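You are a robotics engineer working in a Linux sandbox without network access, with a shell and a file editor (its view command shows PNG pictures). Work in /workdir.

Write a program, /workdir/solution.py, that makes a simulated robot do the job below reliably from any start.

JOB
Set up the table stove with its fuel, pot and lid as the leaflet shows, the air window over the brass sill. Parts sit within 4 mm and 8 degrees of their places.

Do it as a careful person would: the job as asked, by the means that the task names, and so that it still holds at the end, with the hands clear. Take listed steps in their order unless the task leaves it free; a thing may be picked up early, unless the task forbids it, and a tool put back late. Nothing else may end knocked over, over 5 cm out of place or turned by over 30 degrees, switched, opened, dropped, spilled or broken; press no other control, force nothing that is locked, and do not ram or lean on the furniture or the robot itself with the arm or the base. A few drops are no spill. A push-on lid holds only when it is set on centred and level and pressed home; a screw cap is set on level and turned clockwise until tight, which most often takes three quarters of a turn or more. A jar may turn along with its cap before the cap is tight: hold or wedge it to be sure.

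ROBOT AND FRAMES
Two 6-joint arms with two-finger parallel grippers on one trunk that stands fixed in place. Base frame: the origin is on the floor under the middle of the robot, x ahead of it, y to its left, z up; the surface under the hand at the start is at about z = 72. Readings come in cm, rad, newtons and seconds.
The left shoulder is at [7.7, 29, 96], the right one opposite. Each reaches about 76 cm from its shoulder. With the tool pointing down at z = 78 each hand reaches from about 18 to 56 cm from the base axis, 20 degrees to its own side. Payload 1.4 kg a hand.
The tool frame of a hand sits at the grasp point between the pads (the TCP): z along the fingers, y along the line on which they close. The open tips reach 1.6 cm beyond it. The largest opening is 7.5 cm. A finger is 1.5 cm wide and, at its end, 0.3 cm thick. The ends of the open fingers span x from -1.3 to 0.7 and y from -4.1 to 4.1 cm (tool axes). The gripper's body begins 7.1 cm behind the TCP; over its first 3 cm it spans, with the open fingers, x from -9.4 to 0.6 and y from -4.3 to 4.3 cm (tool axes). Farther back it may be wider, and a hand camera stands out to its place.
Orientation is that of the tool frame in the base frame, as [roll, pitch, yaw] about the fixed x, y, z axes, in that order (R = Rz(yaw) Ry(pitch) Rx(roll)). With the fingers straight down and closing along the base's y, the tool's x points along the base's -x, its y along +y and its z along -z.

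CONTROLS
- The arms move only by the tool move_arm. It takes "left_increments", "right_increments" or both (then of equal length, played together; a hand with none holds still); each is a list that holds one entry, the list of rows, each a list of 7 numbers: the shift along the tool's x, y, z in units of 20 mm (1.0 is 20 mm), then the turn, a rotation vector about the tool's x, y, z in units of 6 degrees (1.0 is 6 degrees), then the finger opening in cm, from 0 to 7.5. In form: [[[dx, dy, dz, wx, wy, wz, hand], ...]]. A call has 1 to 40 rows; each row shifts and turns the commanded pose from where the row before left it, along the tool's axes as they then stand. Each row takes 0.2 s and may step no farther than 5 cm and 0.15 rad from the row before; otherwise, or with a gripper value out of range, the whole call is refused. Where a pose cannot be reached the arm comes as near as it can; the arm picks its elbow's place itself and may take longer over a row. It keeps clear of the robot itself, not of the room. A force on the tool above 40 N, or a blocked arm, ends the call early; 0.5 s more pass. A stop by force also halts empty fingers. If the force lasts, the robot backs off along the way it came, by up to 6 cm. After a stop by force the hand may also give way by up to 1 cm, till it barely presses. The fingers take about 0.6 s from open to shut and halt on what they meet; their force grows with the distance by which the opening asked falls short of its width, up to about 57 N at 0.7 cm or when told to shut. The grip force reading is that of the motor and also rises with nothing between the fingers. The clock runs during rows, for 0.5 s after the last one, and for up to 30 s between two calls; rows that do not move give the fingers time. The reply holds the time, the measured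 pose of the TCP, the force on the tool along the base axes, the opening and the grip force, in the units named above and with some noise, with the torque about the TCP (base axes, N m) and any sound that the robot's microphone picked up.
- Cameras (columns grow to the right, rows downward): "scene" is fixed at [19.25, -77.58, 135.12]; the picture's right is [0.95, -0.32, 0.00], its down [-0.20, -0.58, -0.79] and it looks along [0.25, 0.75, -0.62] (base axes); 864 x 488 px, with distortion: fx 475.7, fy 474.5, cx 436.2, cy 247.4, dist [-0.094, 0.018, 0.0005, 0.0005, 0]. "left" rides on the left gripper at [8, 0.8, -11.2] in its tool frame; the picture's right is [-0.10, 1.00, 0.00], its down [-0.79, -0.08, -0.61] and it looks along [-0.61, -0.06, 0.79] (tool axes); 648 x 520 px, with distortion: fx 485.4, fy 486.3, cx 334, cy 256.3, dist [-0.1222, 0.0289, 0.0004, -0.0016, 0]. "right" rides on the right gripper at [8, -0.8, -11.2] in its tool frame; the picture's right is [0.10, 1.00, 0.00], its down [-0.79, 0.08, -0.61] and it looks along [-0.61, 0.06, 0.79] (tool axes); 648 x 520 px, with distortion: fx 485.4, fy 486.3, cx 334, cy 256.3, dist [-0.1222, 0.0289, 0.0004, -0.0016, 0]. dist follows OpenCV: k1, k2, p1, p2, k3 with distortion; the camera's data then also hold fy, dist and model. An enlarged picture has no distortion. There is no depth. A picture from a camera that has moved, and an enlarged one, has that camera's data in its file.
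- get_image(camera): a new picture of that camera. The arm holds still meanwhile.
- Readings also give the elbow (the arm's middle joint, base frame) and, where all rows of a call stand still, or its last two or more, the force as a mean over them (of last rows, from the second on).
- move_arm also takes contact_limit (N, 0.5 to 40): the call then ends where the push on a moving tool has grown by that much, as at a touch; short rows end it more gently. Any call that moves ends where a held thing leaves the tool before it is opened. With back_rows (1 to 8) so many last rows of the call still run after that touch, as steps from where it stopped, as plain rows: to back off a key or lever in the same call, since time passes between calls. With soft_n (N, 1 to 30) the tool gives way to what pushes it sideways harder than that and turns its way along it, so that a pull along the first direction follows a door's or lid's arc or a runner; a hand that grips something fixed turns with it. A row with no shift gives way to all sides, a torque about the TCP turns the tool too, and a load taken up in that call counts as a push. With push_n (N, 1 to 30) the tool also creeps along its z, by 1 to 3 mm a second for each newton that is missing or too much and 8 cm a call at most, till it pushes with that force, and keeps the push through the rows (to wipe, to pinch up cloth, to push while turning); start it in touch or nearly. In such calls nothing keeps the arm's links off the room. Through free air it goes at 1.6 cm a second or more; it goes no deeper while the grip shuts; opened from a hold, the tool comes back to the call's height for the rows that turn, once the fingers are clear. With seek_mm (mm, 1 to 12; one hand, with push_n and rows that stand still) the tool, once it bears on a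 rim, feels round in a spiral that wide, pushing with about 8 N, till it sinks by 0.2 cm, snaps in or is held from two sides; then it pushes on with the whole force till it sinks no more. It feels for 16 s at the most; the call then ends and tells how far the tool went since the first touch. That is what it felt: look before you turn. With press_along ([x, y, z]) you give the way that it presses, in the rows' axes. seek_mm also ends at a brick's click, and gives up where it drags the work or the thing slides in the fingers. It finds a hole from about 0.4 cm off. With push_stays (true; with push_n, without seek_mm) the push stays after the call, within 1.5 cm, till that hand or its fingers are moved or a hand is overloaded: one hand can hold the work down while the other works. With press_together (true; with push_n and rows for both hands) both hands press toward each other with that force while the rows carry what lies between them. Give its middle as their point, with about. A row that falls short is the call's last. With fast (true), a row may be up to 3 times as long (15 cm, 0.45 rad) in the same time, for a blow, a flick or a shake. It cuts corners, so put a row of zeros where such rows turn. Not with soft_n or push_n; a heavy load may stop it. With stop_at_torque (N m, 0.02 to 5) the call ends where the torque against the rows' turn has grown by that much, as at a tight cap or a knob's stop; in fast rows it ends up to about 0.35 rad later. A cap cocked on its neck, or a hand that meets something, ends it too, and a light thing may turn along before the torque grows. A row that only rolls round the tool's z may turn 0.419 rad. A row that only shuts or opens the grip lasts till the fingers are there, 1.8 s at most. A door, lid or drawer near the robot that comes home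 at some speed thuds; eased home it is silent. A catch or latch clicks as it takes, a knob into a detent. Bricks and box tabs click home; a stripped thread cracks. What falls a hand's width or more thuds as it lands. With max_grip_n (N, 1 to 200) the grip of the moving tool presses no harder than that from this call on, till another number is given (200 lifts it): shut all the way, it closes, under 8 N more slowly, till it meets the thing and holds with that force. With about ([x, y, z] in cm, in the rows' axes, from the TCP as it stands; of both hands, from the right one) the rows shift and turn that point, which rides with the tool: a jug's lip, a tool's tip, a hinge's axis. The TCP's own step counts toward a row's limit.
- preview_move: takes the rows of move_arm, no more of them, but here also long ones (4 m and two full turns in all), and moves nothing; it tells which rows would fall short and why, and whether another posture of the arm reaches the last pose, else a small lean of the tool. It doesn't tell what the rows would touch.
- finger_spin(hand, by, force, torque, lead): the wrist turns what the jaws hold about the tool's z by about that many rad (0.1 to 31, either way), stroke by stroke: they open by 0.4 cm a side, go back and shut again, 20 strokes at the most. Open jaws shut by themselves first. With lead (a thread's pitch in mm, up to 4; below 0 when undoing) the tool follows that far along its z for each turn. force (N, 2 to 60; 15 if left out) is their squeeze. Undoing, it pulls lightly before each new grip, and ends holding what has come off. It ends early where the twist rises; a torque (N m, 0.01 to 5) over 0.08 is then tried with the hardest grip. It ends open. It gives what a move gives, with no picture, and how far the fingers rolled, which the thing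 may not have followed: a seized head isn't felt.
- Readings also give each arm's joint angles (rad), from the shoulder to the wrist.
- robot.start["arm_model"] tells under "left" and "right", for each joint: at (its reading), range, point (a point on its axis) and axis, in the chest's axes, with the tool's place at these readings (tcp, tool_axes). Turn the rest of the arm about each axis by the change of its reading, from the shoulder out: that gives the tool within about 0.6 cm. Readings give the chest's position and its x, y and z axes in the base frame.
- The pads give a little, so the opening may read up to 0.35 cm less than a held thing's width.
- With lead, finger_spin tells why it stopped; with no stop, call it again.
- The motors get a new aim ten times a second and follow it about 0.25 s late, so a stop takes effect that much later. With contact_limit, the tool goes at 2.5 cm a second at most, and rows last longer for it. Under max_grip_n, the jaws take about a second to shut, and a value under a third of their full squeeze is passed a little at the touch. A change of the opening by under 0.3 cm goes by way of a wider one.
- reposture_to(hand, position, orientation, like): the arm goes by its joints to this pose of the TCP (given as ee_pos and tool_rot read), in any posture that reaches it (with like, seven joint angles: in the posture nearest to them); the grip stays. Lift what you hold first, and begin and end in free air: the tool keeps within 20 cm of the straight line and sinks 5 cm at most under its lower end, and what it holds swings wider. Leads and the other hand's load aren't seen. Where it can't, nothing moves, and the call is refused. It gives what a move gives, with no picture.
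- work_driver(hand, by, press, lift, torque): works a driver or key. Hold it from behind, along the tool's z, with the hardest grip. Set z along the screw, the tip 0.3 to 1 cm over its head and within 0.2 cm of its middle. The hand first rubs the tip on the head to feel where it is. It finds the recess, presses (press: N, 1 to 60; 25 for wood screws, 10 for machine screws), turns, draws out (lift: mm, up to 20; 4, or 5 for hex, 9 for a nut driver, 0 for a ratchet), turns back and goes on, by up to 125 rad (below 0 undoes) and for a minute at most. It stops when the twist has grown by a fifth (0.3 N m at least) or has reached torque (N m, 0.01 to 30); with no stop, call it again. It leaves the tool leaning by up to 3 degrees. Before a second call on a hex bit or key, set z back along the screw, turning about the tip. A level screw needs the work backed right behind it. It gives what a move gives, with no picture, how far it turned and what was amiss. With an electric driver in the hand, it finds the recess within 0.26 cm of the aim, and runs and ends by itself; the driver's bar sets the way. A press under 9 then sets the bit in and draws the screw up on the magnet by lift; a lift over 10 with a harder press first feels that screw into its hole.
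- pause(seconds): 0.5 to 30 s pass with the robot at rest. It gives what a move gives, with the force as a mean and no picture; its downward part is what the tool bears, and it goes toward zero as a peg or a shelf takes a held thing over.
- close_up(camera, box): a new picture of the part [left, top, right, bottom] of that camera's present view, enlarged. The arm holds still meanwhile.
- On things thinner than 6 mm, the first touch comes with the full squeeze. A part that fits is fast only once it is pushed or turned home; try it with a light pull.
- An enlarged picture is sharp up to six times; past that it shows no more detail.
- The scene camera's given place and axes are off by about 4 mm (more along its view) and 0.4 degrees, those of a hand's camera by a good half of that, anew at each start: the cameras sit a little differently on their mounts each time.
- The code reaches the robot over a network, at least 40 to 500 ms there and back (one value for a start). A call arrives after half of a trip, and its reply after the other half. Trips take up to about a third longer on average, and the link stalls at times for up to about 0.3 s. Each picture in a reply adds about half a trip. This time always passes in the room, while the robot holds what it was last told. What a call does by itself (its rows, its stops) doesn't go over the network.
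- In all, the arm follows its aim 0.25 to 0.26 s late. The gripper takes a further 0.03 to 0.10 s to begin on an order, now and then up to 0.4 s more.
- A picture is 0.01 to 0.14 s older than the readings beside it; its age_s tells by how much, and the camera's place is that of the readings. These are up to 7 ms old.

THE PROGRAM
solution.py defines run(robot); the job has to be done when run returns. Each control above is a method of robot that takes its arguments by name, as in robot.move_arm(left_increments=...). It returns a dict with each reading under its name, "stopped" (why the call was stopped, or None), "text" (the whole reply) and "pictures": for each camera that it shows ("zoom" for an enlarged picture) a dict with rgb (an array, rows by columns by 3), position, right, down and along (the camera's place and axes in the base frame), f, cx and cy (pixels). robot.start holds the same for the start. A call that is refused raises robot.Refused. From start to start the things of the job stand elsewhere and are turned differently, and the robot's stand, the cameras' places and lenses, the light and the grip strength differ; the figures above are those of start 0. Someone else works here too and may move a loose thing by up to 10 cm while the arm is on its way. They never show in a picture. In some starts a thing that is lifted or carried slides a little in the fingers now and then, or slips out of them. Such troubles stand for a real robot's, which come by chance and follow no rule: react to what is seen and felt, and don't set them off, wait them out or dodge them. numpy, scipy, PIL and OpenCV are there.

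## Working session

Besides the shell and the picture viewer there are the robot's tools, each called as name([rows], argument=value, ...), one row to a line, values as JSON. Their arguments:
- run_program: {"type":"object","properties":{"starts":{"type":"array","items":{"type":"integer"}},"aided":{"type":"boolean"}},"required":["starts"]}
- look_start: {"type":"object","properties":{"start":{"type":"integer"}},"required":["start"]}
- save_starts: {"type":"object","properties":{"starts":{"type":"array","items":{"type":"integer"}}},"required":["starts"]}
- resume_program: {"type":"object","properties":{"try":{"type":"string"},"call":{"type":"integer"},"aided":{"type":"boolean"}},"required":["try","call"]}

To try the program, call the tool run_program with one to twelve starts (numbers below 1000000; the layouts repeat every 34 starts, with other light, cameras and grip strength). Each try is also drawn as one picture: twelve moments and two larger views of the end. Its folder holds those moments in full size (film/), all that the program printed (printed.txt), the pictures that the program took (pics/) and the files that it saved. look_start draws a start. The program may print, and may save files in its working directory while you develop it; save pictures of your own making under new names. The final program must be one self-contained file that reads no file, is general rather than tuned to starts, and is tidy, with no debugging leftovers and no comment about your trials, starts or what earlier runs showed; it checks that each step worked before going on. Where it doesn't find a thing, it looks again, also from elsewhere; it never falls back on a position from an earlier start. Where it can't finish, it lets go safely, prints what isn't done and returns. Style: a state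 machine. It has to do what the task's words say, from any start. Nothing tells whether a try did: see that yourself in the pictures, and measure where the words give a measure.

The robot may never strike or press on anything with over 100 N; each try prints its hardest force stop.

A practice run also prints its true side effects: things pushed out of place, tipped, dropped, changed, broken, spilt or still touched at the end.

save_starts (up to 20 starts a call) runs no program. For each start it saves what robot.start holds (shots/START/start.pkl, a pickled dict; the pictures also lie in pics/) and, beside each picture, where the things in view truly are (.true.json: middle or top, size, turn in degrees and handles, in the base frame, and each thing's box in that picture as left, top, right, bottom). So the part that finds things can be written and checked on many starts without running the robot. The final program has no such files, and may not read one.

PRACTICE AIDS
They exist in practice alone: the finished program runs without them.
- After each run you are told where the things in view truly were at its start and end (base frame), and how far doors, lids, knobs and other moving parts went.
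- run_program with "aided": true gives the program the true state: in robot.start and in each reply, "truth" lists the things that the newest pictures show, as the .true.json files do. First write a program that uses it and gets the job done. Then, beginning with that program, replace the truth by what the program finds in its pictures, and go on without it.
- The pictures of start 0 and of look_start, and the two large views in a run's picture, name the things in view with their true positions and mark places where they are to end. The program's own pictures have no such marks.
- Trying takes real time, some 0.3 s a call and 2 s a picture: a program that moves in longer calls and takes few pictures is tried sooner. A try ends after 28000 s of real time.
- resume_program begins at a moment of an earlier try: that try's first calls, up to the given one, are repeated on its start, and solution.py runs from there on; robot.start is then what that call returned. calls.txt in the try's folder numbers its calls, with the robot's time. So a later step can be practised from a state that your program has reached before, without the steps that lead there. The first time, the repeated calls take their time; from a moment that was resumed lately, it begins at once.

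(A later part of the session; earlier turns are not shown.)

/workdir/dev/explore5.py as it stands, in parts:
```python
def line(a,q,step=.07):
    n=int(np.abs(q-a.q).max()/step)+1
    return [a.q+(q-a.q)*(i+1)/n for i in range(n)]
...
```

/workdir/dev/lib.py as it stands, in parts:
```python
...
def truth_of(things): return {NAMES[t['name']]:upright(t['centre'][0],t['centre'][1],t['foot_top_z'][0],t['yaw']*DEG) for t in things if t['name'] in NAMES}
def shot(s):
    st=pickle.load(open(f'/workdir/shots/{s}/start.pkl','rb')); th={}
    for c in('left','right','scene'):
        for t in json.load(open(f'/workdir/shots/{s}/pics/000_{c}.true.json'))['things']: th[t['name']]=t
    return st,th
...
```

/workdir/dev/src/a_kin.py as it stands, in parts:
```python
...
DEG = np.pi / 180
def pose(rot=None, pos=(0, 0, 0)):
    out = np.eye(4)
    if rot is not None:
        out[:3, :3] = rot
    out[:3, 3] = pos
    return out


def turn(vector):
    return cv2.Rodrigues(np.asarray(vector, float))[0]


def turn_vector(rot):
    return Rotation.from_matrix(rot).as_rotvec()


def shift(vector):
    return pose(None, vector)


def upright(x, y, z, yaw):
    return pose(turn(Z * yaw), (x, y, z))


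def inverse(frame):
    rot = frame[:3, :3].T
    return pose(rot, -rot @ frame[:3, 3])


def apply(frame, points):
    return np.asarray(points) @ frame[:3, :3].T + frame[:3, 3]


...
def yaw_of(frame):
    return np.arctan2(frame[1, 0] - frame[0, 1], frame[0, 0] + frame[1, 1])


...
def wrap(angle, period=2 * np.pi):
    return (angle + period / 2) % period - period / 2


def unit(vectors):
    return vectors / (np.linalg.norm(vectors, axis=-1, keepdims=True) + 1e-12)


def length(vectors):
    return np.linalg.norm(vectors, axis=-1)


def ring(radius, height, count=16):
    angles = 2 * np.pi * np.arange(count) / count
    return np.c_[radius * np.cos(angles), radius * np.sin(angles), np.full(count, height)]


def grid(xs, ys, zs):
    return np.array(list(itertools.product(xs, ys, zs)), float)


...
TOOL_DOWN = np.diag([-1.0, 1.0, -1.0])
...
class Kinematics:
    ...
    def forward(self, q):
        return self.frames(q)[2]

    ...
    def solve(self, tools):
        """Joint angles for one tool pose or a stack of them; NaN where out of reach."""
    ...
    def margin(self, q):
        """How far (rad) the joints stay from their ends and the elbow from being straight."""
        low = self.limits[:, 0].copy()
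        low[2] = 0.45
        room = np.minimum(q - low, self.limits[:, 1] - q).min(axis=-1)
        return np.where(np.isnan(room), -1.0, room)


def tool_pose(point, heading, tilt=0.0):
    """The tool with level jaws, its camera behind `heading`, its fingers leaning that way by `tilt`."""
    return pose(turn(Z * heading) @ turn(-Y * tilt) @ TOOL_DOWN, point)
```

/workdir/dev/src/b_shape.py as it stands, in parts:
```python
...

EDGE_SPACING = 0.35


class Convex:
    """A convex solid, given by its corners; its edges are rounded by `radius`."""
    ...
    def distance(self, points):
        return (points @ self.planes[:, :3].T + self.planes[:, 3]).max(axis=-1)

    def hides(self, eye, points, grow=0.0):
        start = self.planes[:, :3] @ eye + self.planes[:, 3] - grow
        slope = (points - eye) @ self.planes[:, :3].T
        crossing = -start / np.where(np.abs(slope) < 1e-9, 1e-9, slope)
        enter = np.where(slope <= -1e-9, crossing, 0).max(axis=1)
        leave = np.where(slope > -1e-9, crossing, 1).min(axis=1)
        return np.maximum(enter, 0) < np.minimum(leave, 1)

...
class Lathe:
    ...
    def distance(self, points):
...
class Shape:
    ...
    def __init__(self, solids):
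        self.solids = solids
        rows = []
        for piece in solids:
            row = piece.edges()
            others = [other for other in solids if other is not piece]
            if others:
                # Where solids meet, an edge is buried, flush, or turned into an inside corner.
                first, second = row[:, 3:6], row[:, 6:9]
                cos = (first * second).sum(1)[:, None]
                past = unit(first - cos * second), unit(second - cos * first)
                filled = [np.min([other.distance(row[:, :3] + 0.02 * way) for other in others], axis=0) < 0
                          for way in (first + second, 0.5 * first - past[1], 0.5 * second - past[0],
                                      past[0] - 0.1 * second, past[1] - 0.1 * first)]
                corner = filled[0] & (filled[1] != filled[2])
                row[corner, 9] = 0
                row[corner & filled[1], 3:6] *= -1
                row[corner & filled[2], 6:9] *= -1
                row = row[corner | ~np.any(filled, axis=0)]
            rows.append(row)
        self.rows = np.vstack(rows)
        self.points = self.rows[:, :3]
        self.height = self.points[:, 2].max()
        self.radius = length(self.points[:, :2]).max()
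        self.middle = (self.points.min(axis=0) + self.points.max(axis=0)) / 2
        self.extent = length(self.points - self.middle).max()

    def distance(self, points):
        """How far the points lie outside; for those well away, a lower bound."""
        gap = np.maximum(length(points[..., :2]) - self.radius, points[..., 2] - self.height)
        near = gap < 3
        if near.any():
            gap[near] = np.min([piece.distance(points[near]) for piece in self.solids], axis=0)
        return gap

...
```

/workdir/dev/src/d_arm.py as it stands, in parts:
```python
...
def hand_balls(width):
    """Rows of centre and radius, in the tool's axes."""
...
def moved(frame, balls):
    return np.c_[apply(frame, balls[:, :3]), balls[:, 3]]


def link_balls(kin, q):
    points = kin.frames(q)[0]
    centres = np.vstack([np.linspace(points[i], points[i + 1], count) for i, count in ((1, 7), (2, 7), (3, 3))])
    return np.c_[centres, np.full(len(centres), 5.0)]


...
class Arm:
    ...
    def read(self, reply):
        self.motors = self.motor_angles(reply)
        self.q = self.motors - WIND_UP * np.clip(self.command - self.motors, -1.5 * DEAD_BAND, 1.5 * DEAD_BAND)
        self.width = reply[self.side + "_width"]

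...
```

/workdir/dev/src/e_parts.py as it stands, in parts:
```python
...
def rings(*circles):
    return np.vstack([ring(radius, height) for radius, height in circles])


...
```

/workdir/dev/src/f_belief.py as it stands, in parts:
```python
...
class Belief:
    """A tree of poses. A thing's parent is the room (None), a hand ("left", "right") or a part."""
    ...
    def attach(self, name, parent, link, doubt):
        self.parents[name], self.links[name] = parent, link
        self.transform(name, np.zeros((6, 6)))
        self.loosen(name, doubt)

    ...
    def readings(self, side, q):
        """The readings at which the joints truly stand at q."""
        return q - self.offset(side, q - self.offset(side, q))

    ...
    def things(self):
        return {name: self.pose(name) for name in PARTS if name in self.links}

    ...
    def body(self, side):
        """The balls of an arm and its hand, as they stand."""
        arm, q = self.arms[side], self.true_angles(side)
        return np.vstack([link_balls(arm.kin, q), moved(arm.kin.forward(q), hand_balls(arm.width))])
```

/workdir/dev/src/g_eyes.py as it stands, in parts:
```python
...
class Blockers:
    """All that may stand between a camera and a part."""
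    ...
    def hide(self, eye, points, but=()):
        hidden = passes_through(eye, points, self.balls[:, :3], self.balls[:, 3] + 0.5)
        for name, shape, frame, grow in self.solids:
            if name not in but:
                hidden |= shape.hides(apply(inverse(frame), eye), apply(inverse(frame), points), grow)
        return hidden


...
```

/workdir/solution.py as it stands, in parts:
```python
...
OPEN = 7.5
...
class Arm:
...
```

```bash
cd /workdir; python3 - <<'E'
s=open('dev/src/b_shape.py').read()
s=s.replace('''EDGE_SPACING = 0.35
''','''EDGE_SPACING = 0.35
SIDE_NORMALS = ring(1, 0)
ROOF_NORMALS = np.vstack([ring(np.cos(angle), np.sin(angle)) for angle in (30 * DEG, 60 * DEG)] + [Z])
''')
s=s.replace('''    def hides(self, eye, points, grow=0.0):
        hidden = passes_through''','''    def roof(self, points, grow):
        """How far the points must rise to leave the shape's hull, grown by `grow`."""
        sides, roofs = ((self.points @ normals.T).max(axis=0) + grow[..., None] - points @ normals.T
                        for normals in (SIDE_NORMALS, ROOF_NORMALS))
        return np.where(sides.min(axis=-1) > 0, (roofs / ROOF_NORMALS[:, 2]).min(axis=-1), 0)

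    def hides(self, eye, points, grow=0.0):
        hidden = passes_through''')
open('dev/src/b_shape.py','w').write(s)
s=open('dev/src/a_kin.py').read()
s=s.replace('''def inverse(frame):
    rot = frame[:3, :3].T
    return pose(rot, -rot @ frame[:3, 3])
''','''def inverse(frame):
    return np.linalg.inv(frame)
''')
s=s.replace('''def tool_pose(point, heading, tilt=0.0):
    """The tool with level jaws, its camera behind `heading`, its fingers leaning that way by `tilt`."""
    return pose(turn(Z * heading) @ turn(-Y * tilt) @ TOOL_DOWN, point)''','''def tool_pose(point, heading, tilt, bank=0.0):
    """The tool with its camera behind `heading` and its fingers leaning that way by `tilt`."""
    return pose(turn(Z * heading) @ turn(X * bank) @ turn(-Y * tilt) @ TOOL_DOWN, point)''')
s=s.replace('''        return np.where(np.isnan(room), -1.0, room)
''','''        return np.where(np.isnan(room), -1.0, room)

    def strain(self, q):
        """A cost that grows toward the ends of the joints' ranges, and is infinite at them."""
        margin = self.margin(q)
        return np.where(margin > 0.08, 4 * np.exp(-margin / 0.2) + 0.3 * (q[..., 4] - np.pi / 2) ** 2, np.inf)
''')
open('dev/src/a_kin.py','w').write(s)
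E
cat > dev/src/h_plan.py <<'E'


# --------------------------------------------------------------------------------------
# Planning: grips, routes and viewpoints, all in true poses and true joint angles
# --------------------------------------------------------------------------------------

TILTS = np.arange(-10, 46, 5) * DEG
FINGER_ROOM = 0.95      # between an open finger and the part
HIGH = 11.0             # an empty hand passes above every loose part
HOVER = 0.55            # a part is lined up this far above its entry
CLEAR_SIGHT = 18 * DEG  # from the tool's axis to the middle of what the fingers leave of the camera's view


def grips(part):
    """Tool poses in the part's axes that hold it, and a cost for each."""
    hold, poses, costs = part.hold, [], []
    pad = np.array([-0.2, 0, 1.6]) - np.array([0.1, 0, 0.5]) * min(2.5, part.shape.height - hold.tip)
    tips = np.array([(x, 0, FINGER[0, 0]) for x in FINGER[0, 1:3]])
    nearest = min(np.hypot(x, y) for x, y, _, _ in hold.spots)
    for (x, y, heading, bank), tilt in itertools.product(hold.spots, TILTS):
        tool = tool_pose((x, y, 0), heading, tilt, bank) @ shift(-pad)
        poses.append(shift(Z * (hold.tip - apply(tool, tips)[:, 2].min())) @ tool)
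        costs.append(((tilt - 15 * DEG) / (30 * DEG)) ** 2 + 0.4 * (np.hypot(x, y) - nearest))
    return np.array(poses), np.array(costs)


def part_balls(part):
    points = part.shape.points
    _, first = np.unique(np.round(points / 1.5), axis=0, return_index=True)
    return np.c_[points[first], np.full(len(first), 0.1)]


@dataclass
class Plan:
    side: str
    grip: np.ndarray    # the tool in the part's axes
    goal: np.ndarray    # the part at the end
    cost: float


class Planner:
    def __init__(self, belief):
        self.belief = belief
        self.grips = {name: grips(PARTS[name]) for name in ORDER}

    def stack(self):
        """The base and what stands on it."""
        return {"base"} | {name for name in ORDER if self.belief.parents.get(name) in PARTS}

    def seats(self, name):
        """The poses at which the part sits right."""
        seat = PARTS[name].seat
        support = self.belief.pose(seat.support)
        yaw = yaw_of(self.belief.pose("base") if name == "lid" else support)
        return np.array([upright(*apply(support, Z * seat.rest), yaw + angle * DEG) for angle in seat.yaws])

    def obstacles(self, but=()):
        return [(PARTS[name].shape, frame) for name, frame in self.belief.things().items()
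                if name not in but and self.belief.parents[name] not in self.belief.arms]

    @staticmethod
    def gap(balls, obstacles):
        return min((shape.distance(apply(inverse(frame), balls[:, :3])) - balls[:, 3]).min()
                   for shape, frame in obstacles)

    def gap_to_robot(self, side, balls):
        other = self.belief.body(other_side(side))
        apart = length(balls[:, None, :3] - other[:, :3]) - balls[:, 3:] - other[:, 3]
        return min(apart.min() - 1.5, self.gap(balls, [(SHOULDERS, np.eye(4))]))

    def crowding(self, name, tool):
        """A cost for how near the open hand comes to other things on its way down to this pose."""
        hand = moved(tool, hand_balls(min(OPEN, PARTS[name].hold.width + 2 * FINGER_ROOM)))
        hand = np.vstack([hand + [0, 0, rise, 0] for rise in (0, 3, 7)])
        fingers, bulk = hand[hand[:, 3] < 1.25], hand[hand[:, 3] >= 1.25]
        on_stack = length(tool[:2, 3] - self.belief.pose("base")[:2, 3]) < 8
        fixed = [(SHOULDERS, np.eye(4))]
        gap = min(self.gap(fingers, fixed + self.obstacles({name} | (self.stack() if on_stack else set()))),
                  self.gap(bulk, fixed + self.obstacles({name})) - 0.5, (bulk[:, 2] - bulk[:, 3]).min() - TABLE - 0.5)
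        return 6 * np.exp(-gap / 0.6) if gap > 0.25 else np.inf

    def strain(self, side, tools, rises):
        kin = self.belief.arms[side].kin
        return np.max([kin.strain(self.belief.readings(side, kin.solve(shift(Z * rise) @ tools)))
                       for rise in rises], axis=0)

    def options(self, name, side, start, goals):
        """The arm's costs of moving the part to each goal (rows) with each grip (columns)."""
        poses, costs = self.grips[name]
        seat = PARTS[name].seat
        to_clear = seat.entry - seat.rest + 2.5 if name != "stove" else 8.0
        turns = np.abs(wrap(np.array([yaw_of(goal) for goal in goals]) - yaw_of(start)))
        return (costs + self.strain(side, start @ poses, (0, 6)) + 0.15 * turns[:, None]
                + 1.5 * self.strain(side, goals[:, None] @ poses, (0, to_clear)))

    def transfer(self, name, start, goals, shunned=()):
        """The cheapest way to take the part from `start` to one of the goals in a single grip."""
        poses, sides = self.grips[name][0], list(self.belief.arms)
        costs = np.array([self.options(name, side, start, goals) for side in sides])
        for side, grip in shunned:
            costs[sides.index(side)] += 1.5 * (np.abs(poses - grip).max(axis=(1, 2)) < 0.3)
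        best, crowded = None, {}
        for index in np.argsort(costs, axis=None)[:1500]:
            if costs.flat[index] >= (best.cost - 0.1 if best else np.inf):
                break
            arm, goal, grip = np.unravel_index(index, costs.shape)
            plan = Plan(sides[arm], poses[grip], goals[goal], costs.flat[index])
            for tool in (start @ plan.grip, plan.goal @ plan.grip):
                key = np.round(tool, 2).tobytes()
                if key not in crowded:
                    crowded[key] = self.crowding(name, tool)
                plan.cost += crowded[key]
            if plan.cost < (best.cost - 0.1 if best else np.inf) and self.can_carry(name, start, plan):
                best = plan
        return best

    def can_carry(self, name, start, plan):
        ends = self.belief.arms[plan.side].kin.solve(np.array([start, plan.goal]) @ plan.grip)
        return self.route(plan.side, *ends, PARTS[name].hold.width, name, inverse(plan.grip), alone=True) is not None

    def free_spots(self, name):
        """Places among the other things, so surely on the table, with room for this part."""
        parts = [frame[:2, 3] for other, frame in self.belief.things().items() if other != "leaflet"]
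        self.used = np.vstack([getattr(self, "used", np.zeros((0, 2))), parts])
        spots = grid(np.arange(24, 60, 2.0), np.arange(-44, 44, 2.0), [TABLE])
        planes = ConvexHull(self.used).equations
        spots = spots[(spots[:, :2] @ planes[:, :2].T + planes[:, 2]).max(axis=1) < 0]
        radius = PARTS[name].shape.radius
        rim = np.vstack([ring(radius, 1), ring(radius / 2, 1), ring(radius, PARTS[name].shape.height)])
        rooms = np.array([self.gap(np.c_[spot + rim, np.zeros(len(rim))], self.obstacles({name})) for spot in spots])
        return spots[rooms > 1.0], rooms[rooms > 1.0]

    def relay(self, name, start, shunned=()):
        """A move to a free spot from which the part can be taken to its seat."""
        seats, sides, stops = self.seats(name), list(self.belief.arms), []
        yaws = [0] if len(PARTS[name].seat.yaws) > 4 else ANY_YAW
        for spot, room in zip(*self.free_spots(name)):
            if len(stops) and min(length(spot - goals[0, :3, 3]) for _, _, goals in stops) < 3:
                continue
            for yaw in yaws:
                stop = upright(*spot, yaw * DEG)
                goals = stop[None] if len(yaws) > 1 else np.array([upright(*spot, a * DEG) for a in ANY_YAW])
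                cost = sum(min(self.options(name, side, *leg).min() for side in sides)
                           for leg in ((start, goals), (stop, seats)))
                stops.append((cost + 3 * np.exp(-room / 1.5), stop, goals))
        for cost, stop, goals in sorted(stops, key=lambda entry: entry[0])[:25]:
            plan = np.isfinite(cost) and self.transfer(name, start, goals, shunned)
            onward = plan and self.transfer(name, stop, seats)
            if onward:
                plan.cost += onward.cost
                return plan
        return None

    def sweep(self, side, start, goal, carried, bow):
        """Tool poses along a line, bent aside by `bow`; a carried part stays level."""
        kin = self.belief.arms[side].kin
        ends = [kin.forward(q) @ (np.eye(4) if carried is None else carried) for q in (start, goal)]
        count = int(max(length(ends[1][:3, 3] - ends[0][:3, 3]) / 1.5, np.abs(goal - start).max() / 0.08)) + 2
        shares = np.linspace(0, 1, count)
        frames = np.array([kin.forward(start + share * (goal - start)) for share in shares])
        if carried is not None:
            leans = [turn_vector(turn(-Z * yaw_of(end)) @ end[:3, :3]) for end in ends]
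            frames = np.array([pose(turn(Z * yaw_of(frame @ carried)) @ turn(lean))
                               for frame, lean in zip(frames, np.linspace(*leans, count))])
        frames[:, :3, 3] = np.linspace(ends[0][:3, 3], ends[1][:3, 3], count) + np.outer(np.sin(np.pi * shares), bow)
        return frames if carried is None else frames @ inverse(carried)

    def lifted(self, tools, balls, obstacles, margin, floor):
        """The same way, raised just over all that stands in it, with upright first and last legs."""
        centres = balls[:, :3] @ tools[:, :3, :3].transpose(0, 2, 1) + tools[:, None, :3, 3]
        needs = [TABLE + floor + balls[:, 3] - centres[..., 2]]
        needs += [shape.roof(apply(inverse(frame), centres), balls[:, 3] + margin) for shape, frame in obstacles]
        heights = tools[:, 2, 3] + np.max(needs, axis=(0, 2)).clip(0)
        steps = np.abs(np.subtract.outer(*[np.arange(len(tools))] * 2))
        rises = (heights - 0.9 * (steps - 1).clip(0)).max(axis=1) - tools[:, 2, 3]
        first, last = (np.linspace(0, rise, int(rise / 1.5) + 2)[:-1] for rise in rises[[0, -1]])
        return np.array([shift(Z * rise) @ tools[0] for rise in first]
                        + [shift(Z * rise) @ tool for rise, tool in zip(rises, tools)]
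                        + [shift(Z * rise) @ tools[-1] for rise in last[::-1]])

    def route(self, side, start, goal, width, name=None, carried=None, alone=False):
        """Joint angles from `start` to `goal` for an empty hand, or for one with the named part at `carried`."""
        kin, hand = self.belief.arms[side].kin, hand_balls(width)
        balls = hand if name is None else np.vstack([hand, moved(carried, part_balls(PARTS[name]))])
        obstacles = self.obstacles({name})
        inward = unit((kin.origin - kin.forward((start + goal) / 2)[:3, 3]) * [1, 1, 0])
        for margin, bow in itertools.product((2.2, 1.4, 0.8), (0 * X, 7 * inward, 7 * X, 15 * inward)):
            tools = self.sweep(side, start, goal, carried, bow)
            tools = self.lifted(tools, balls, obstacles, margin, margin if name else HIGH * margin / 2.2)
            path = kin.solve(tools)
            reached = kin.margin(self.belief.readings(side, path)) > 0.04
            reached[[0, -1]] = True
            if name and not reached.all():
                continue
            for column in path.T:
                column[~reached] = np.interp(np.flatnonzero(~reached), np.flatnonzero(reached), column[reached])
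            if np.abs(np.diff(path, axis=0)).max() < 0.5 and self.passable(side, path, reached, balls, alone):
                return path
        return None

    def passable(self, side, path, reached, balls, alone):
        """Checks a path against the robot, and against the things where it had to leave its planned line."""
        kin, gaps = self.belief.arms[side].kin, []
        for q, as_planned in zip(path, reached):
            hand = moved(kin.forward(q), balls)
            gaps.append(self.gap(hand, [(SHOULDERS, np.eye(4))]) if alone else
                        self.gap_to_robot(side, np.vstack([hand, link_balls(kin, q)[4:]])))
            if not as_planned and min(self.gap(hand, self.obstacles()), (hand[:, 2] - hand[:, 3]).min() - TABLE) < 0.8:
                return False
        return min(gaps) > min(1.0, gaps[0] - 0.3, gaps[-1] - 0.3)

    def viewpoints(self, side, points, distance, slope, bearing=None):
        """Postures, best first, from which the hand's camera sees these points with little in between."""
        kin, target = self.belief.arms[side].kin, (points.min(axis=0) + points.max(axis=0)) / 2
        outward = np.arctan2(*(target - kin.origin)[1::-1])
        mount = self.belief.links[side + " camera"][:3, 3]
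        trials = grid(outward + np.arange(-75, 76, 15) * DEG, slope + np.arange(-10, 41, 10) * DEG,
                      distance + np.array([-4, 0, 5, 10]))
        tools = np.array([tool_pose(target - far * turn(Z * heading) @ turn(Y * dip) @ X, heading,
                                    np.pi / 2 - dip - CLEAR_SIGHT) @ shift(-mount) for heading, dip, far in trials])
        postures = kin.solve(tools)
        costs = (0.4 * self.strain(side, tools, (0,)) + ((trials[:, 1] - slope) / 0.45) ** 2
                 + ((trials[:, 2] - distance) / 12) ** 2)
        if bearing is not None:
            costs += (wrap(trials[:, 0] - bearing) / 0.8) ** 2
        blockers, obstacles, found = Blockers(self.belief, side), self.obstacles(), []
        for index in np.argsort(costs)[:min(70, np.isfinite(costs).sum())]:
            hand = moved(tools[index], hand_balls(OPEN))
            room = min(self.gap(hand, obstacles), (hand[:, 2] - hand[:, 3]).min() - TABLE - HIGH + 4,
                       self.gap_to_robot(side, np.vstack([hand, link_balls(kin, postures[index])[4:]])))
            if room > 2.5:
                hidden = blockers.hide(apply(tools[index], mount), points, but=[side, *self.stack()])
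                found.append((costs[index] + 4 * hidden.mean() + 2 * np.exp(-room / 2), index))
        return [postures[index] for _, index in sorted(found)]


def other_side(side):
    return "left" if side == "right" else "right"
E
cat > dev/t_plan.py <<'E'
exec(open('/workdir/dev/lib.py').read())
class Fake:
    def __init__(s,st): s.start=st
def desc(B,p,start):
    k=B.arms[p.side].kin; t=start@p.grip; g=p.goal@p.grip
    tilt=np.arctan2(t[2,0]*-1,-t[2,2])/DEG
    return '%s t%.0f c%.1f'%(p.side[0],tilt,p.cost)
for s in map(int,sys.argv[1:]):
    st,th=shot(s); tr=truth_of(th.values()); R=Fake(st); arms={k:Arm(R,k) for k in('left','right')}
    B=Belief(arms,st['pictures']); t0=time.time()
    for k,sg in(('left',1),('right',-1)): arms[k].q=arms[k].kin.solve(tool_pose([30,42*sg,102],-.4*sg,.1))
    if 'leaflet' in tr: tr['leaflet']=tr['leaflet']@upright(0,-9.65,0,np.pi/2)
    else: tr['leaflet']=upright(tr['base'][0,3]+13,tr['base'][1,3],72,0)
    for n,T in tr.items(): B.attach(n,None,T,ANYWHERE)
    P=Planner(B); out=[]
    for n in ORDER:
        T=B.pose(n); p=P.transfer(n,T,P.seats(n))
        if p: out.append(n[:2]+' '+desc(B,p,T))
        else:
            p=P.relay(n,T)
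            if p:
                p2=P.transfer(n,p.goal,P.seats(n)); out.append(n[:2]+' RELAY '+desc(B,p,T)+' '+desc(B,p2,p.goal))
            else: out.append(n[:2]+' NONE')
        sup=PARTS[n].seat.support; B.attach(n,sup,inverse(B.pose(sup))@P.seats(n)[0],SET_DOWN)
    print(s,'%.0fs'%(time.time()-t0),tr['base'][:2,3].round(),' | '.join(out),flush=True)
E
export OMP_NUM_THREADS=1 OPENBLAS_NUM_THREADS=1; (python3 dev/t_plan.py 0 1 2 3 4 5 6 7 8 9 > /tmp/a.txt 2>&1 & python3 dev/t_plan.py 10 11 12 13 14 15 16 17 18 19 > /tmp/b.txt 2>&1; wait); cat /tmp/a.txt /tmp/b.txt
```

```text
Still running in the background as job /tmp/bash_jobs.1000/1d748be15d4d (pid 2346).
```

```bash
cat /tmp/a.txt /tmp/b.txt; kill -- -$(cat /tmp/bash_jobs.1000/1d748be15d4d/pid)
```

```text
0 339s [54. -3.] pa NONE | cu RELAY l t45 c13.7 r t25 c5.6 | ta l t40 c6.1 | st NONE | tr NONE | po r t45 c4.9 | li NONE
Traceback (most recent call last):
  File "/workdir/dev/t_plan.py", line 22, in <module>
    p2=P.transfer(n,p.goal,P.seats(n)); out.append(n[:2]+' RELAY '+desc(B,p,T)+' '+desc(B,p2,p.goal))
                                                                                   ~~~~^^^^^^^^^^^^^
  File "/workdir/dev/t_plan.py", line 5, in desc
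    k=B.arms[p.side].kin; t=start@p.grip; g=p.goal@p.grip
             ^^^^^^
AttributeError: 'NoneType' object has no attribute 'side'
```

```bash
cd /workdir; cat > dev/t_dbg.py <<'E'
exec(open('/workdir/dev/t_plan.py').read().split("for s in map")[0])
def setup(s):
    st,th=shot(s); tr=truth_of(th.values()); R=Fake(st); arms={k:Arm(R,k) for k in('left','right')}
    B=Belief(arms,st['pictures'])
    for k,sg in(('left',1),('right',-1)): arms[k].q=arms[k].kin.solve(tool_pose([30,42*sg,102],-.4*sg,.1))
    if 'leaflet' in tr: tr['leaflet']=tr['leaflet']@upright(0,-9.65,0,np.pi/2)
    else: tr['leaflet']=upright(tr['base'][0,3]+13,tr['base'][1,3],72,0)
    for n,T in tr.items(): B.attach(n,None,T,ANYWHERE)
    return B,Planner(B)
E
cat > /tmp/x.py <<'E'
exec(open('/workdir/dev/t_dbg.py').read())
B,P=setup(0); n='pan'; T=B.pose(n); G=P.grips[n][0]; S=P.seats(n)
for side in ('left','right'):
    c=P.options(n,side,T,S); print(side,np.isfinite(c).mean(),c.min())
    k=B.arms[side].kin
    for t in (0,10,20,30,40):
        print(t,k.solve(tool_pose([54,-3,78],-.6 if side=='left' else .5,t*DEG)),k.solve(tool_pose([33,7,73],-.6 if side=='left' else .9,t*DEG)))
    for i in np.argsort(c,axis=None)[:3]:
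        g,j=np.unravel_index(i,c.shape); p=Plan(side,G[j],S[g],0)
        print(c[g,j],P.crowding(n,T@G[j]),P.crowding(n,S[g]@G[j]),P.can_carry(n,T,p))
E
python3 /tmp/x.py
```

```text
left 0.0625 0.8490413572440951
0 [0.6   nan  nan  nan 1.57 0.  ] [0.69 0.82 1.74 0.59 1.57 0.09]
10 [0.6   nan  nan  nan 1.57 0.  ] [0.7  0.69 1.96 0.31 1.59 0.1 ]
20 [0.6   nan  nan  nan 1.57 0.  ] [0.71 0.6  2.17 0.02 1.61 0.1 ]
30 [0.6  1.11 0.96 0.54 1.57 0.  ] [ 0.72  0.55  2.36 -0.29  1.63  0.1 ]
40 [0.6  0.97 1.32 0.15 1.57 0.  ] [ 0.73  0.56  2.52 -0.63  1.66  0.1 ]
0.8490413572440951 inf inf False
0.853732584831697 inf inf False
0.8627882575675405 inf inf False
right 0.10778356481481481 0.3947170338268724
0 [0.51  nan  nan  nan 1.57 0.01] [0.94 1.19 0.97 0.98 1.57 0.04]
10 [0.51  nan  nan  nan 1.57 0.01] [0.94 1.   1.34 0.62 1.58 0.04]
20 [0.51 1.16 0.83 0.8  1.58 0.01] [0.94 0.87 1.63 0.3  1.59 0.04]
30 [0.51 0.97 1.25 0.4  1.58 0.01] [ 0.94  0.78  1.86 -0.03  1.59  0.04]
40 [0.51 0.86 1.54 0.04 1.58 0.01] [ 0.95  0.75  2.06 -0.36  1.6   0.04]
0.3947170338268724 inf inf False
0.403395325853638 inf 2.6076281403362778 False
0.4034822357422632 inf inf False
```

```bash
cd /workdir; cat > /tmp/x.py <<'E'
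exec(open('/workdir/dev/t_dbg.py').read())
B,P=setup(0); n='pan'; T=B.pose(n); G=P.grips[n][0]; S=P.seats(n)
side='right'; c=P.options(n,side,T,S); g,j=np.unravel_index(c.argmin(),c.shape)
for tool in (T@G[j],S[g]@G[j]):
    print(tool)
    h=moved(tool,hand_balls(4.5))
    for m,F in B.things().items(): print(m,round(P.gap(h,[(PARTS[m].shape,F)]),2),end='; ')
    print(P.gap(h,[(SHOULDERS,np.eye(4))]))
E
python3 /tmp/x.py
```

```text
[[-0.7  -0.59  0.4  32.36]
 [-0.51  0.81  0.29  6.54]
 [-0.5   0.   -0.87 74.26]
 [ 0.    0.    0.    1.  ]]
base 6.29; pan 0.47; cup 10.92; tablet 17.22; stove 13.13; trivet 5.91; pot 24.34; lid 25.82; leaflet 3.38; 3.3956806656596425
[[-0.77 -0.45  0.45 53.5 ]
 [-0.39  0.89  0.23 -3.56]
 [-0.5   0.   -0.87 75.64]
 [ 0.    0.    0.    1.  ]]
base 0.74; pan 11.4; cup 19.31; tablet 25.51; stove 5.64; trivet 5.4; pot 5.47; lid 14.45; leaflet 11.15; 0.23443236068873707
```

```bash
cd /workdir; python3 - <<'E'
s=open('dev/src/b_shape.py').read()
s=s.replace('''        gap = np.maximum(length(points[..., :2]) - self.radius, points[..., 2] - self.height)
        near = gap < 3
''','''        gap = length(np.maximum(np.abs(points - self.middle) - self.half_size, 0))
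        near = gap < 5
''').replace('''        self.extent = length(self.points - self.middle).max()
''','''        self.half_size = self.points.max(axis=0) - self.middle
        self.extent = length(self.points - self.middle).max()
''').replace("""            gap[near] = np.min([piece.distance(points[near]) for piece in self.solids], axis=0)""",
"""            exact = np.min([piece.distance(points[near]) for piece in self.solids], axis=0)
            gap[near] = np.where(gap[near] > 0, np.maximum(gap[near], exact), exact)""")
open('dev/src/b_shape.py','w').write(s)
E
export OMP_NUM_THREADS=1 OPENBLAS_NUM_THREADS=1; (timeout 400 python3 dev/t_plan.py 0 1 2 3 4 5 6 7 8 9 > /tmp/a.txt 2>&1 & timeout 400 python3 dev/t_plan.py 10 11 12 13 14 15 16 17 18 19 > /tmp/b.txt 2>&1; wait); cat /tmp/a.txt /tmp/b.txt
```

```text
0 2s [54. -3.] pa r t30 c0.5 | cu l t35 c1.0 | ta l t35 c0.8 | st NONE | tr l t35 c1.0 | po r t25 c0.4 | li RELAY r t10 c2.7 l t45 c2.5
1 0s [54. -5.] pa r t30 c0.6 | cu l t35 c1.1 | ta l t35 c0.8 | st l t35 c0.9 | tr r t30 c0.6 | po r t25 c0.3 | li r t45 c4.5
2 1s [ 46. -10.] pa r t15 c0.3 | cu r t40 c2.0 | ta r t35 c0.8 | st l t25 c3.8 | tr r t-10 c2.3 | po r t20 c0.2 | li r t15 c3.9
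3 2s [42. -6.] pa r t10 c1.3 | cu l t20 c0.4 | ta r t45 c1.9 | st l t20 c0.4 | tr r t25 c1.3 | po r t20 c0.2 | li r t-10 c5.6
4 0s [52. -6.] pa r t25 c0.3 | cu r t35 c0.8 | ta l t35 c0.7 | st l t35 c1.1 | tr r t25 c0.6 | po r t25 c0.3 | li r t40 c2.5
5 0s [48.  2.] pa r t25 c0.4 | cu l t20 c0.5 | ta l t20 c0.4 | st l t20 c0.3 | tr l t20 c0.4 | po r t25 c0.3 | li r t35 c1.6
Traceback (most recent call last):
  File "/workdir/dev/t_plan.py", line 20, in <module>
    p=P.relay(n,T)
  File "/workdir/dev/src/h_plan.py", line 137, in relay
    for spot, room in zip(*self.free_spots(name)):
                           ~~~~~~~~~~~~~~~^^^^^^
  File "/workdir/dev/src/h_plan.py", line 126, in free_spots
    planes = ConvexHull(self.used).equations
             ~~~~~~~~~~^^^^^^^^^^^
  File "scipy/spatial/_qhull.pyx", line 2492, in scipy.spatial._qhull.ConvexHull.__init__
  File "scipy/spatial/_qhull.pyx", line 356, in scipy.spatial._qhull._Qhull.__init__
scipy.spatial._qhull.QhullError: QH6154 Qhull precision error: Initial simplex is flat (facet 1 is coplanar with the interior point)

While executing:  | qhull i Qt
Options selected for Qhull 2020.2.r 2020/08/31:
  run-id 1386891295  incidence  Qtriangulate  _pre-merge  _zero-centrum
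  _max-width 22  Error-roundoff 3.7e-14  _one-merge 1.9e-13
  _near-inside 9.4e-13  Visible-distance 7.5e-14  U-max-coplanar 7.5e-14
  Width-outside 1.5e-13  _wide-facet 4.5e-13  _maxoutside 2.2e-13

The input to qhull appears to be less than 2 dimensional, or a
computation has overflowed.

Qhull could not construct a clearly convex simplex from points:
- p3(v3):    44   1.7
- p0(v2):    44   1.7
- p7(v1):    25   -20

The center point is coplanar with a facet, or a vertex is coplanar
with a neighboring facet.  The maximum round off error for
computing distances is 3.7e-14.  The center point, facets and distances
to the center point are as follows:

center point    37.33   -5.533

facet p0 p7 distance= -2.2e-15
facet p3 p7 distance= -1.3e-15
facet p3 p0 distance= -6.4

These points either have a maximum or minimum x-coordinate, or
they maximize the determinant for k coordinates.  Trial points
are first selected from points that maximize a coordinate.

The min and max coordinates for each dimension are:
  0:      24.6      43.7  difference= 19.1
  1:       -20       1.7  difference= 21.7

If the input should be full dimensional, you have several options that
may determine an initial simplex:
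  - use 'QJ'  to joggle the input and make it full dimensional
  - use 'QbB' to scale the points to the unit cube
  - use 'QR0' to randomly rotate the input for different maximum points
  - use 'Qs'  to search all points for the initial simplex
  - use 'En'  to specify a maximum roundoff error less than 3.7e-14.
  - trace execution with 'T3' to see the determinant for each point.

If the input is lower dimensional:
  - use 'QJ' to joggle the input and make it full dimensional
  - use 'Qbk:0Bk:0' to delete coordinate k from the input.  You should
    pick the coordinate with the least range.  The hull will have the
    correct topology.
  - determine the flat containing the points, rotate the points
    into a coordinate plane, and delete the other coordinates.
  - add one or more points to make the input full dimensional.

10 0s [ 55. -10.] pa r t25 c0.3 | cu r t30 c0.5 | ta r t45 c1.6 | st r t40 c1.2 | tr r t25 c0.5 | po r t25 c0.3 | li r t45 c5.2
11 0s [ 44. -10.] pa r t20 c0.2 | cu r t30 c0.5 | ta l t30 c0.8 | st l t25 c0.6 | tr r t15 c0.6 | po r t20 c0.2 | li r t-10 c3.8
12 1s [42. -6.] pa r t20 c1.3 | cu l t20 c0.8 | ta r t25 c0.5 | st l t20 c0.5 | tr l t30 c1.7 | po r t20 c0.2 | li r t25 c1.0
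13 1s [ 52. -26.] pa r t20 c0.2 | cu r t20 c0.3 | ta r t30 c0.5 | st RELAY l t30 c1.3 r t20 c0.6 | tr r t20 c0.5 | po r t20 c0.2 | li r t-5 c4.5
14 0s [46. -9.] pa r t25 c0.3 | cu l t30 c0.7 | ta l t30 c0.9 | st l t30 c0.6 | tr r t15 c0.7 | po r t20 c0.2 | li r t25 c1.7
Traceback (most recent call last):
  File "/workdir/dev/t_plan.py", line 20, in <module>
    p=P.relay(n,T)
  File "/workdir/dev/src/h_plan.py", line 137, in relay
    for spot, room in zip(*self.free_spots(name)):
                           ~~~~~~~~~~~~~~~^^^^^^
  File "/workdir/dev/src/h_plan.py", line 126, in free_spots
    planes = ConvexHull(self.used).equations
             ~~~~~~~~~~^^^^^^^^^^^
  File "scipy/spatial/_qhull.pyx", line 2492, in scipy.spatial._qhull.ConvexHull.__init__
  File "scipy/spatial/_qhull.pyx", line 356, in scipy.spatial._qhull._Qhull.__init__
scipy.spatial._qhull.QhullError: QH6154 Qhull precision error: Initial simplex is flat (facet 1 is coplanar with the interior point)

While executing:  | qhull i Qt
Options selected for Qhull 2020.2.r 2020/08/31:
  run-id 1386840874  incidence  Qtriangulate  _pre-merge  _zero-centrum
  _max-width 28  Error-roundoff 3.8e-14  _one-merge 1.9e-13
  _near-inside 9.5e-13  Visible-distance 7.6e-14  U-max-coplanar 7.6e-14
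  Width-outside 1.5e-13  _wide-facet 4.6e-13  _maxoutside 2.3e-13

The input to qhull appears to be less than 2 dimensional, or a
computation has overflowed.

Qhull could not construct a clearly convex simplex from points:
- p3(v3):    44   1.2
- p0(v2):    44   1.2
- p7(v1):    26   -26

The center point is coplanar with a facet, or a vertex is coplanar
with a neighboring facet.  The maximum round off error for
computing distances is 3.8e-14.  The center point, facets and distances
to the center point are as follows:

center point     38.1   -8.033

facet p0 p7 distance= -1.8e-15
facet p3 p7 distance= -5.3e-15
facet p3 p0 distance= -6.2

These points either have a maximum or minimum x-coordinate, or
they maximize the determinant for k coordinates.  Trial points
are first selected from points that maximize a coordinate.

The min and max coordinates for each dimension are:
  0:      25.7      44.3  difference= 18.6
  1:     -26.5       1.2  difference= 27.7

If the input should be full dimensional, you have several options that
may determine an initial simplex:
  - use 'QJ'  to joggle the input and make it full dimensional
  - use 'QbB' to scale the points to the unit cube
  - use 'QR0' to randomly rotate the input for different maximum points
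  - use 'Qs'  to search all points for the initial simplex
  - use 'En'  to specify a maximum roundoff error less than 3.8e-14.
  - trace execution with 'T3' to see the determinant for each point.

If the input is lower dimensional:
  - use 'QJ' to joggle the input and make it full dimensional
  - use 'Qbk:0Bk:0' to delete coordinate k from the input.  You should
    pick the coordinate with the least range.  The hull will have the
    correct topology.
  - determine the flat containing the points, rotate the points
    into a coordinate plane, and delete the other coordinates.
  - add one or more points to make the input full dimensional.
```

```bash
cd /workdir; python3 - <<'E'
s=open('dev/src/h_plan.py').read()
i=s.index('    def free_spots'); j=s.index('    def relay')
s=s[:i]+'''    def note_table(self):
        """Wherever things stand, and between them, there is table."""
        rims = [apply(frame, PARTS[name].shape.points)[:, :2] for name, frame in self.belief.things().items()]
        self.table = ConvexHull(np.vstack(rims)).equations

    def free_spots(self, name):
        """Places on the table with room for this part, roomiest first, and the room at each."""
        shape = PARTS[name].shape
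        spots = grid(np.arange(22, 60, 1.5), np.arange(-45, 45, 1.5), [TABLE])
        spots = spots[(spots[:, :2] @ self.table[:, :2].T + self.table[:, 2]).max(axis=1) < -0.7 * shape.radius]
        rim = rings((shape.radius, 1), (shape.radius / 2, 1), (shape.radius, shape.height), (0, 1))
        rooms = np.min([other.distance(apply(inverse(frame), spots[:, None] + rim)).min(axis=1)
                        for other, frame in self.obstacles({name})], axis=0)
        chosen = []
        for index in np.argsort(-rooms)[:(rooms > 1.0).sum()]:
            if all(length(spots[index] - spot) > 5 for spot, _ in chosen):
                chosen.append((spots[index], rooms[index]))
        return chosen

'''+s[j:]
s=s.replace('''        for spot, room in zip(*self.free_spots(name)):
            if len(stops) and min(length(spot - goals[0, :3, 3]) for _, _, goals in stops) < 3:
                continue
''','''        for spot, room in self.free_spots(name):
''').replace("        self.grips = {name","        self.table = None\n        self.grips = {name")
open('dev/src/h_plan.py','w').write(s)
s=open('dev/t_plan.py').read()
s=s.replace("P=Planner(B); out=[]","P=Planner(B); P.note_table(); out=[]").replace("if p: out.append(n[:2]+' '+desc(B,p,T))","if p and p.cost<3: out.append(n[:2]+' '+desc(B,p,T))").replace("            p=P.relay(n,T)\n","            if p: out.append('('+desc(B,p,T)+')')\n            p=P.relay(n,T)\n").replace("out.append(n[:2]+' RELAY '+desc(B,p,T)+' '+desc(B,p2,p.goal))","out.append(n[:2]+' RELAY '+desc(B,p,T)+' '+(desc(B,p2,p.goal) if p2 else '??'))")
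open('dev/t_plan.py','w').write(s)
E
export OMP_NUM_THREADS=1 OPENBLAS_NUM_THREADS=1; (timeout 400 python3 dev/t_plan.py 0 1 2 3 4 5 6 7 8 9 > /tmp/a.txt 2>&1 & timeout 400 python3 dev/t_plan.py 10 11 12 13 14 15 16 17 18 19 > /tmp/b.txt 2>&1; wait); cat /tmp/a.txt /tmp/b.txt | cut -c1-250 | head -40
```

```text
0 3s [54. -3.] pa r t30 c0.5 | cu l t35 c1.0 | ta l t35 c0.8 | st RELAY l t20 c1.4 l t35 c1.1 | tr l t35 c1.0 | po r t25 c0.4 | li RELAY r t10 c2.7 l t45 c2.5
1 3s [54. -5.] pa r t30 c0.6 | cu l t35 c1.1 | ta l t35 c0.8 | st l t35 c0.9 | tr r t30 c0.6 | po r t25 c0.3 | (r t45 c4.5) | li RELAY r t10 c4.1 r t45 c3.8
2 5s [ 46. -10.] pa r t15 c0.3 | cu r t40 c2.0 | ta r t35 c0.8 | (l t25 c3.8) | st RELAY l t20 c0.9 r t20 c0.5 | tr r t-10 c2.3 | po r t20 c0.2 | (r t15 c3.9) | li RELAY r t-0 c2.2 r t30 c1.2
3 4s [42. -6.] pa r t10 c1.3 | cu l t20 c0.4 | ta r t45 c1.9 | st l t20 c0.4 | tr r t25 c1.3 | po r t20 c0.2 | (r t-10 c5.6) | li RELAY r t-5 c3.2 r t25 c1.0
4 0s [52. -6.] pa r t25 c0.3 | cu r t35 c0.8 | ta l t35 c0.7 | st l t35 c1.1 | tr r t25 c0.6 | po r t25 c0.3 | li r t40 c2.5
5 0s [48.  2.] pa r t25 c0.4 | cu l t20 c0.5 | ta l t20 c0.4 | st l t20 c0.3 | tr l t20 c0.4 | po r t25 c0.3 | li r t35 c1.6
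6 3s [44.  2.] pa r t25 c0.4 | cu l t20 c0.8 | ta l t20 c0.3 | st l t20 c0.2 | tr l t20 c0.4 | po r t20 c0.3 | li RELAY r t-5 c4.1 r t30 c1.0
7 3s [56. -6.] pa r t30 c0.5 | cu l t40 c1.1 | ta r t35 c0.7 | st l t45 c1.9 | tr r t30 c1.1 | po r t25 c0.4 | li NONE
8 4s [55. -3.] pa l t35 c1.1 | cu l t35 c1.4 | ta l t35 c0.8 | st RELAY l t20 c1.6 r t30 c0.8 | tr r t30 c0.8 | po r t25 c0.4 | li RELAY r t10 c6.1 l t45 c5.9
9 1s [50. -9.] pa r t20 c0.2 | cu r t20 c0.4 | ta r t30 c0.6 | st RELAY l t20 c1.0 r t25 c0.6 | tr r t20 c0.7 | po r t25 c0.2 | li r t25 c1.0
10 2s [ 55. -10.] pa r t25 c0.3 | cu r t30 c0.5 | ta r t45 c1.6 | st r t40 c1.2 | tr r t25 c0.5 | po r t25 c0.3 | (r t45 c5.2) | li RELAY r t20 c5.1 r t45 c4.9
11 3s [ 44. -10.] pa r t20 c0.2 | cu r t30 c0.5 | ta l t30 c0.8 | st l t25 c0.6 | tr r t15 c0.6 | po r t20 c0.2 | (r t-10 c3.8) | li RELAY r t-0 c3.5 r t25 c1.2
12 1s [42. -6.] pa r t20 c1.3 | cu l t20 c0.8 | ta r t25 c0.5 | st l t20 c0.5 | tr l t30 c1.7 | po r t20 c0.2 | li r t25 c1.0
13 4s [ 52. -26.] pa r t20 c0.2 | cu r t20 c0.3 | ta r t30 c0.5 | st RELAY l t20 c1.0 r t20 c0.5 | tr r t20 c0.5 | po r t20 c0.2 | (r t-5 c4.5) | li RELAY r t10 c4.8 r t-5 c4.5
14 0s [46. -9.] pa r t25 c0.3 | cu l t30 c0.7 | ta l t30 c0.9 | st l t30 c0.6 | tr r t15 c0.7 | po r t20 c0.2 | li r t25 c1.7
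15 3s [44.  1.] pa r t35 c0.9 | cu l t20 c0.3 | ta l t20 c0.2 | st l t20 c0.3 | tr r t30 c0.9 | po r t25 c0.2 | li RELAY r t-10 c3.2 r t30 c1.0
16 3s [54. -4.] pa r t25 c0.4 | cu l t35 c0.9 | ta l t35 c0.9 | st RELAY l t20 c1.7 l t35 c1.1 | tr r t30 c0.6 | po r t25 c0.3 | (r t45 c5.5) | li RELAY r t15 c5.4 r t45 c5.2
17 1s [49.  0.] pa r t25 c0.3 | cu l t20 c0.9 | ta l t25 c0.4 | st l t25 c0.9 | tr l t20 c0.8 | po r t25 c0.3 | li l t45 c1.6
18 5s [44.  2.] pa l t15 c0.3 | (l t-10 c3.0) | cu RELAY l t-10 c2.6 r t20 c0.2 | ta l t20 c0.4 | (l t5 c4.0) | st RELAY l t20 c0.9 l t20 c0.4 | tr l t20 c0.3 | po r t25 c0.2 | li RELAY r t-5 c1.7 r t30 c0.8
19 2s [ 53. -12.] pa r t20 c0.2 | cu r t30 c0.4 | ta l t40 c1.4 | st l t45 c2.1 | tr r t20 c0.4 | po r t25 c0.2 | (r t40 c3.9) | li RELAY r t15 c3.6 r t45 c3.5
```

```bash
cd /workdir; cat > /tmp/x.py <<'E'
exec(open('/workdir/dev/t_dbg.py').read())
for s in (7,8,16,0,10,13,19):
    B,P=setup(s); b=B.pose('base'); print(s,b[:2,3],round(yaw_of(b)/DEG))
    for side in('left','right'):
        k=B.arms[side].kin; out=[]
        for t in (35,45,55,65,75,85):
            best=(-2,)
            for h in (0,np.pi):
                H=yaw_of(b)+h
                for off in (-2.5,):
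                    qs=[k.solve(tool_pose(b[:3,3]+Z*z+turn(Z*H)@X*off,H,t*DEG)) for z in(18,20.5)]
                    m=min(k.margin(q) for q in qs)
                    if m>best[0]: best=(m,qs[1])
            out.append('%.2f'%best[0])
            if t==65: q=best[1]
        print('  ',side,*out,q)
E
python3 /tmp/x.py
```

```text
7 [56.4 -5.5] -88
   left -1.00 -1.00 0.06 0.48 0.43 0.34 [ 0.38  0.96  0.93  0.54  0.59 -0.77]
   right -1.00 -1.00 0.08 0.32 0.25 0.08 [ 0.17  1.01  0.77  1.07  0.46 -1.26]
8 [54.6 -3. ] -87
   left -1.00 0.11 0.48 0.55 0.41 0.32 [ 0.35  0.82  1.18  0.44  0.58 -0.79]
   right -1.00 0.01 0.32 0.43 0.26 0.11 [ 0.22  0.92  0.96  0.92  0.47 -1.18]
16 [53.9 -4.4] -87
   left -1.00 0.15 0.52 0.57 0.44 0.35 [ 0.38  0.81  1.21  0.39  0.6  -0.74]
   right -1.00 0.22 0.42 0.42 0.25 0.09 [ 0.2   0.88  1.02  0.94  0.46 -1.23]
0 [54.2 -3.2] -78
   left -0.05 0.49 0.78 0.68 0.57 0.51 [ 0.38  0.69  1.45  0.13  0.72 -0.57]
   right -1.00 -1.00 -1.00 -1.00 -1.00 -1.00 [0.75  nan  nan  nan 2.46 2.53]
10 [55.1 -9.7] -89
   left -1.00 -1.00 -1.00 0.44 0.48 0.40 [ 0.46  0.99  0.89  0.49  0.63 -0.69]
   right -0.11 0.20 0.31 0.40 0.23 0.05 [ 0.09  0.93  0.91  1.13  0.44 -1.39]
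13 [ 51.7 -26.3] -88
   left -1.00 -1.00 -1.00 -1.00 0.03 0.37 [ 0.73   nan   nan   nan  0.86 -0.41]
   right 0.01 -0.09 -0.25 -0.55 -1.00 -1.00 [-0.25  1.24  0.36  2.09  0.52 -2.18]
19 [ 52.8 -11.8] -87
   left -1.00 -1.00 0.32 0.65 0.56 0.49 [ 0.52  0.89  1.1   0.3   0.7  -0.58]
   right 0.18 0.24 0.27 0.27 0.18 -0.39 [ 0.05  0.89  0.99  1.26  0.44 -1.57]
```

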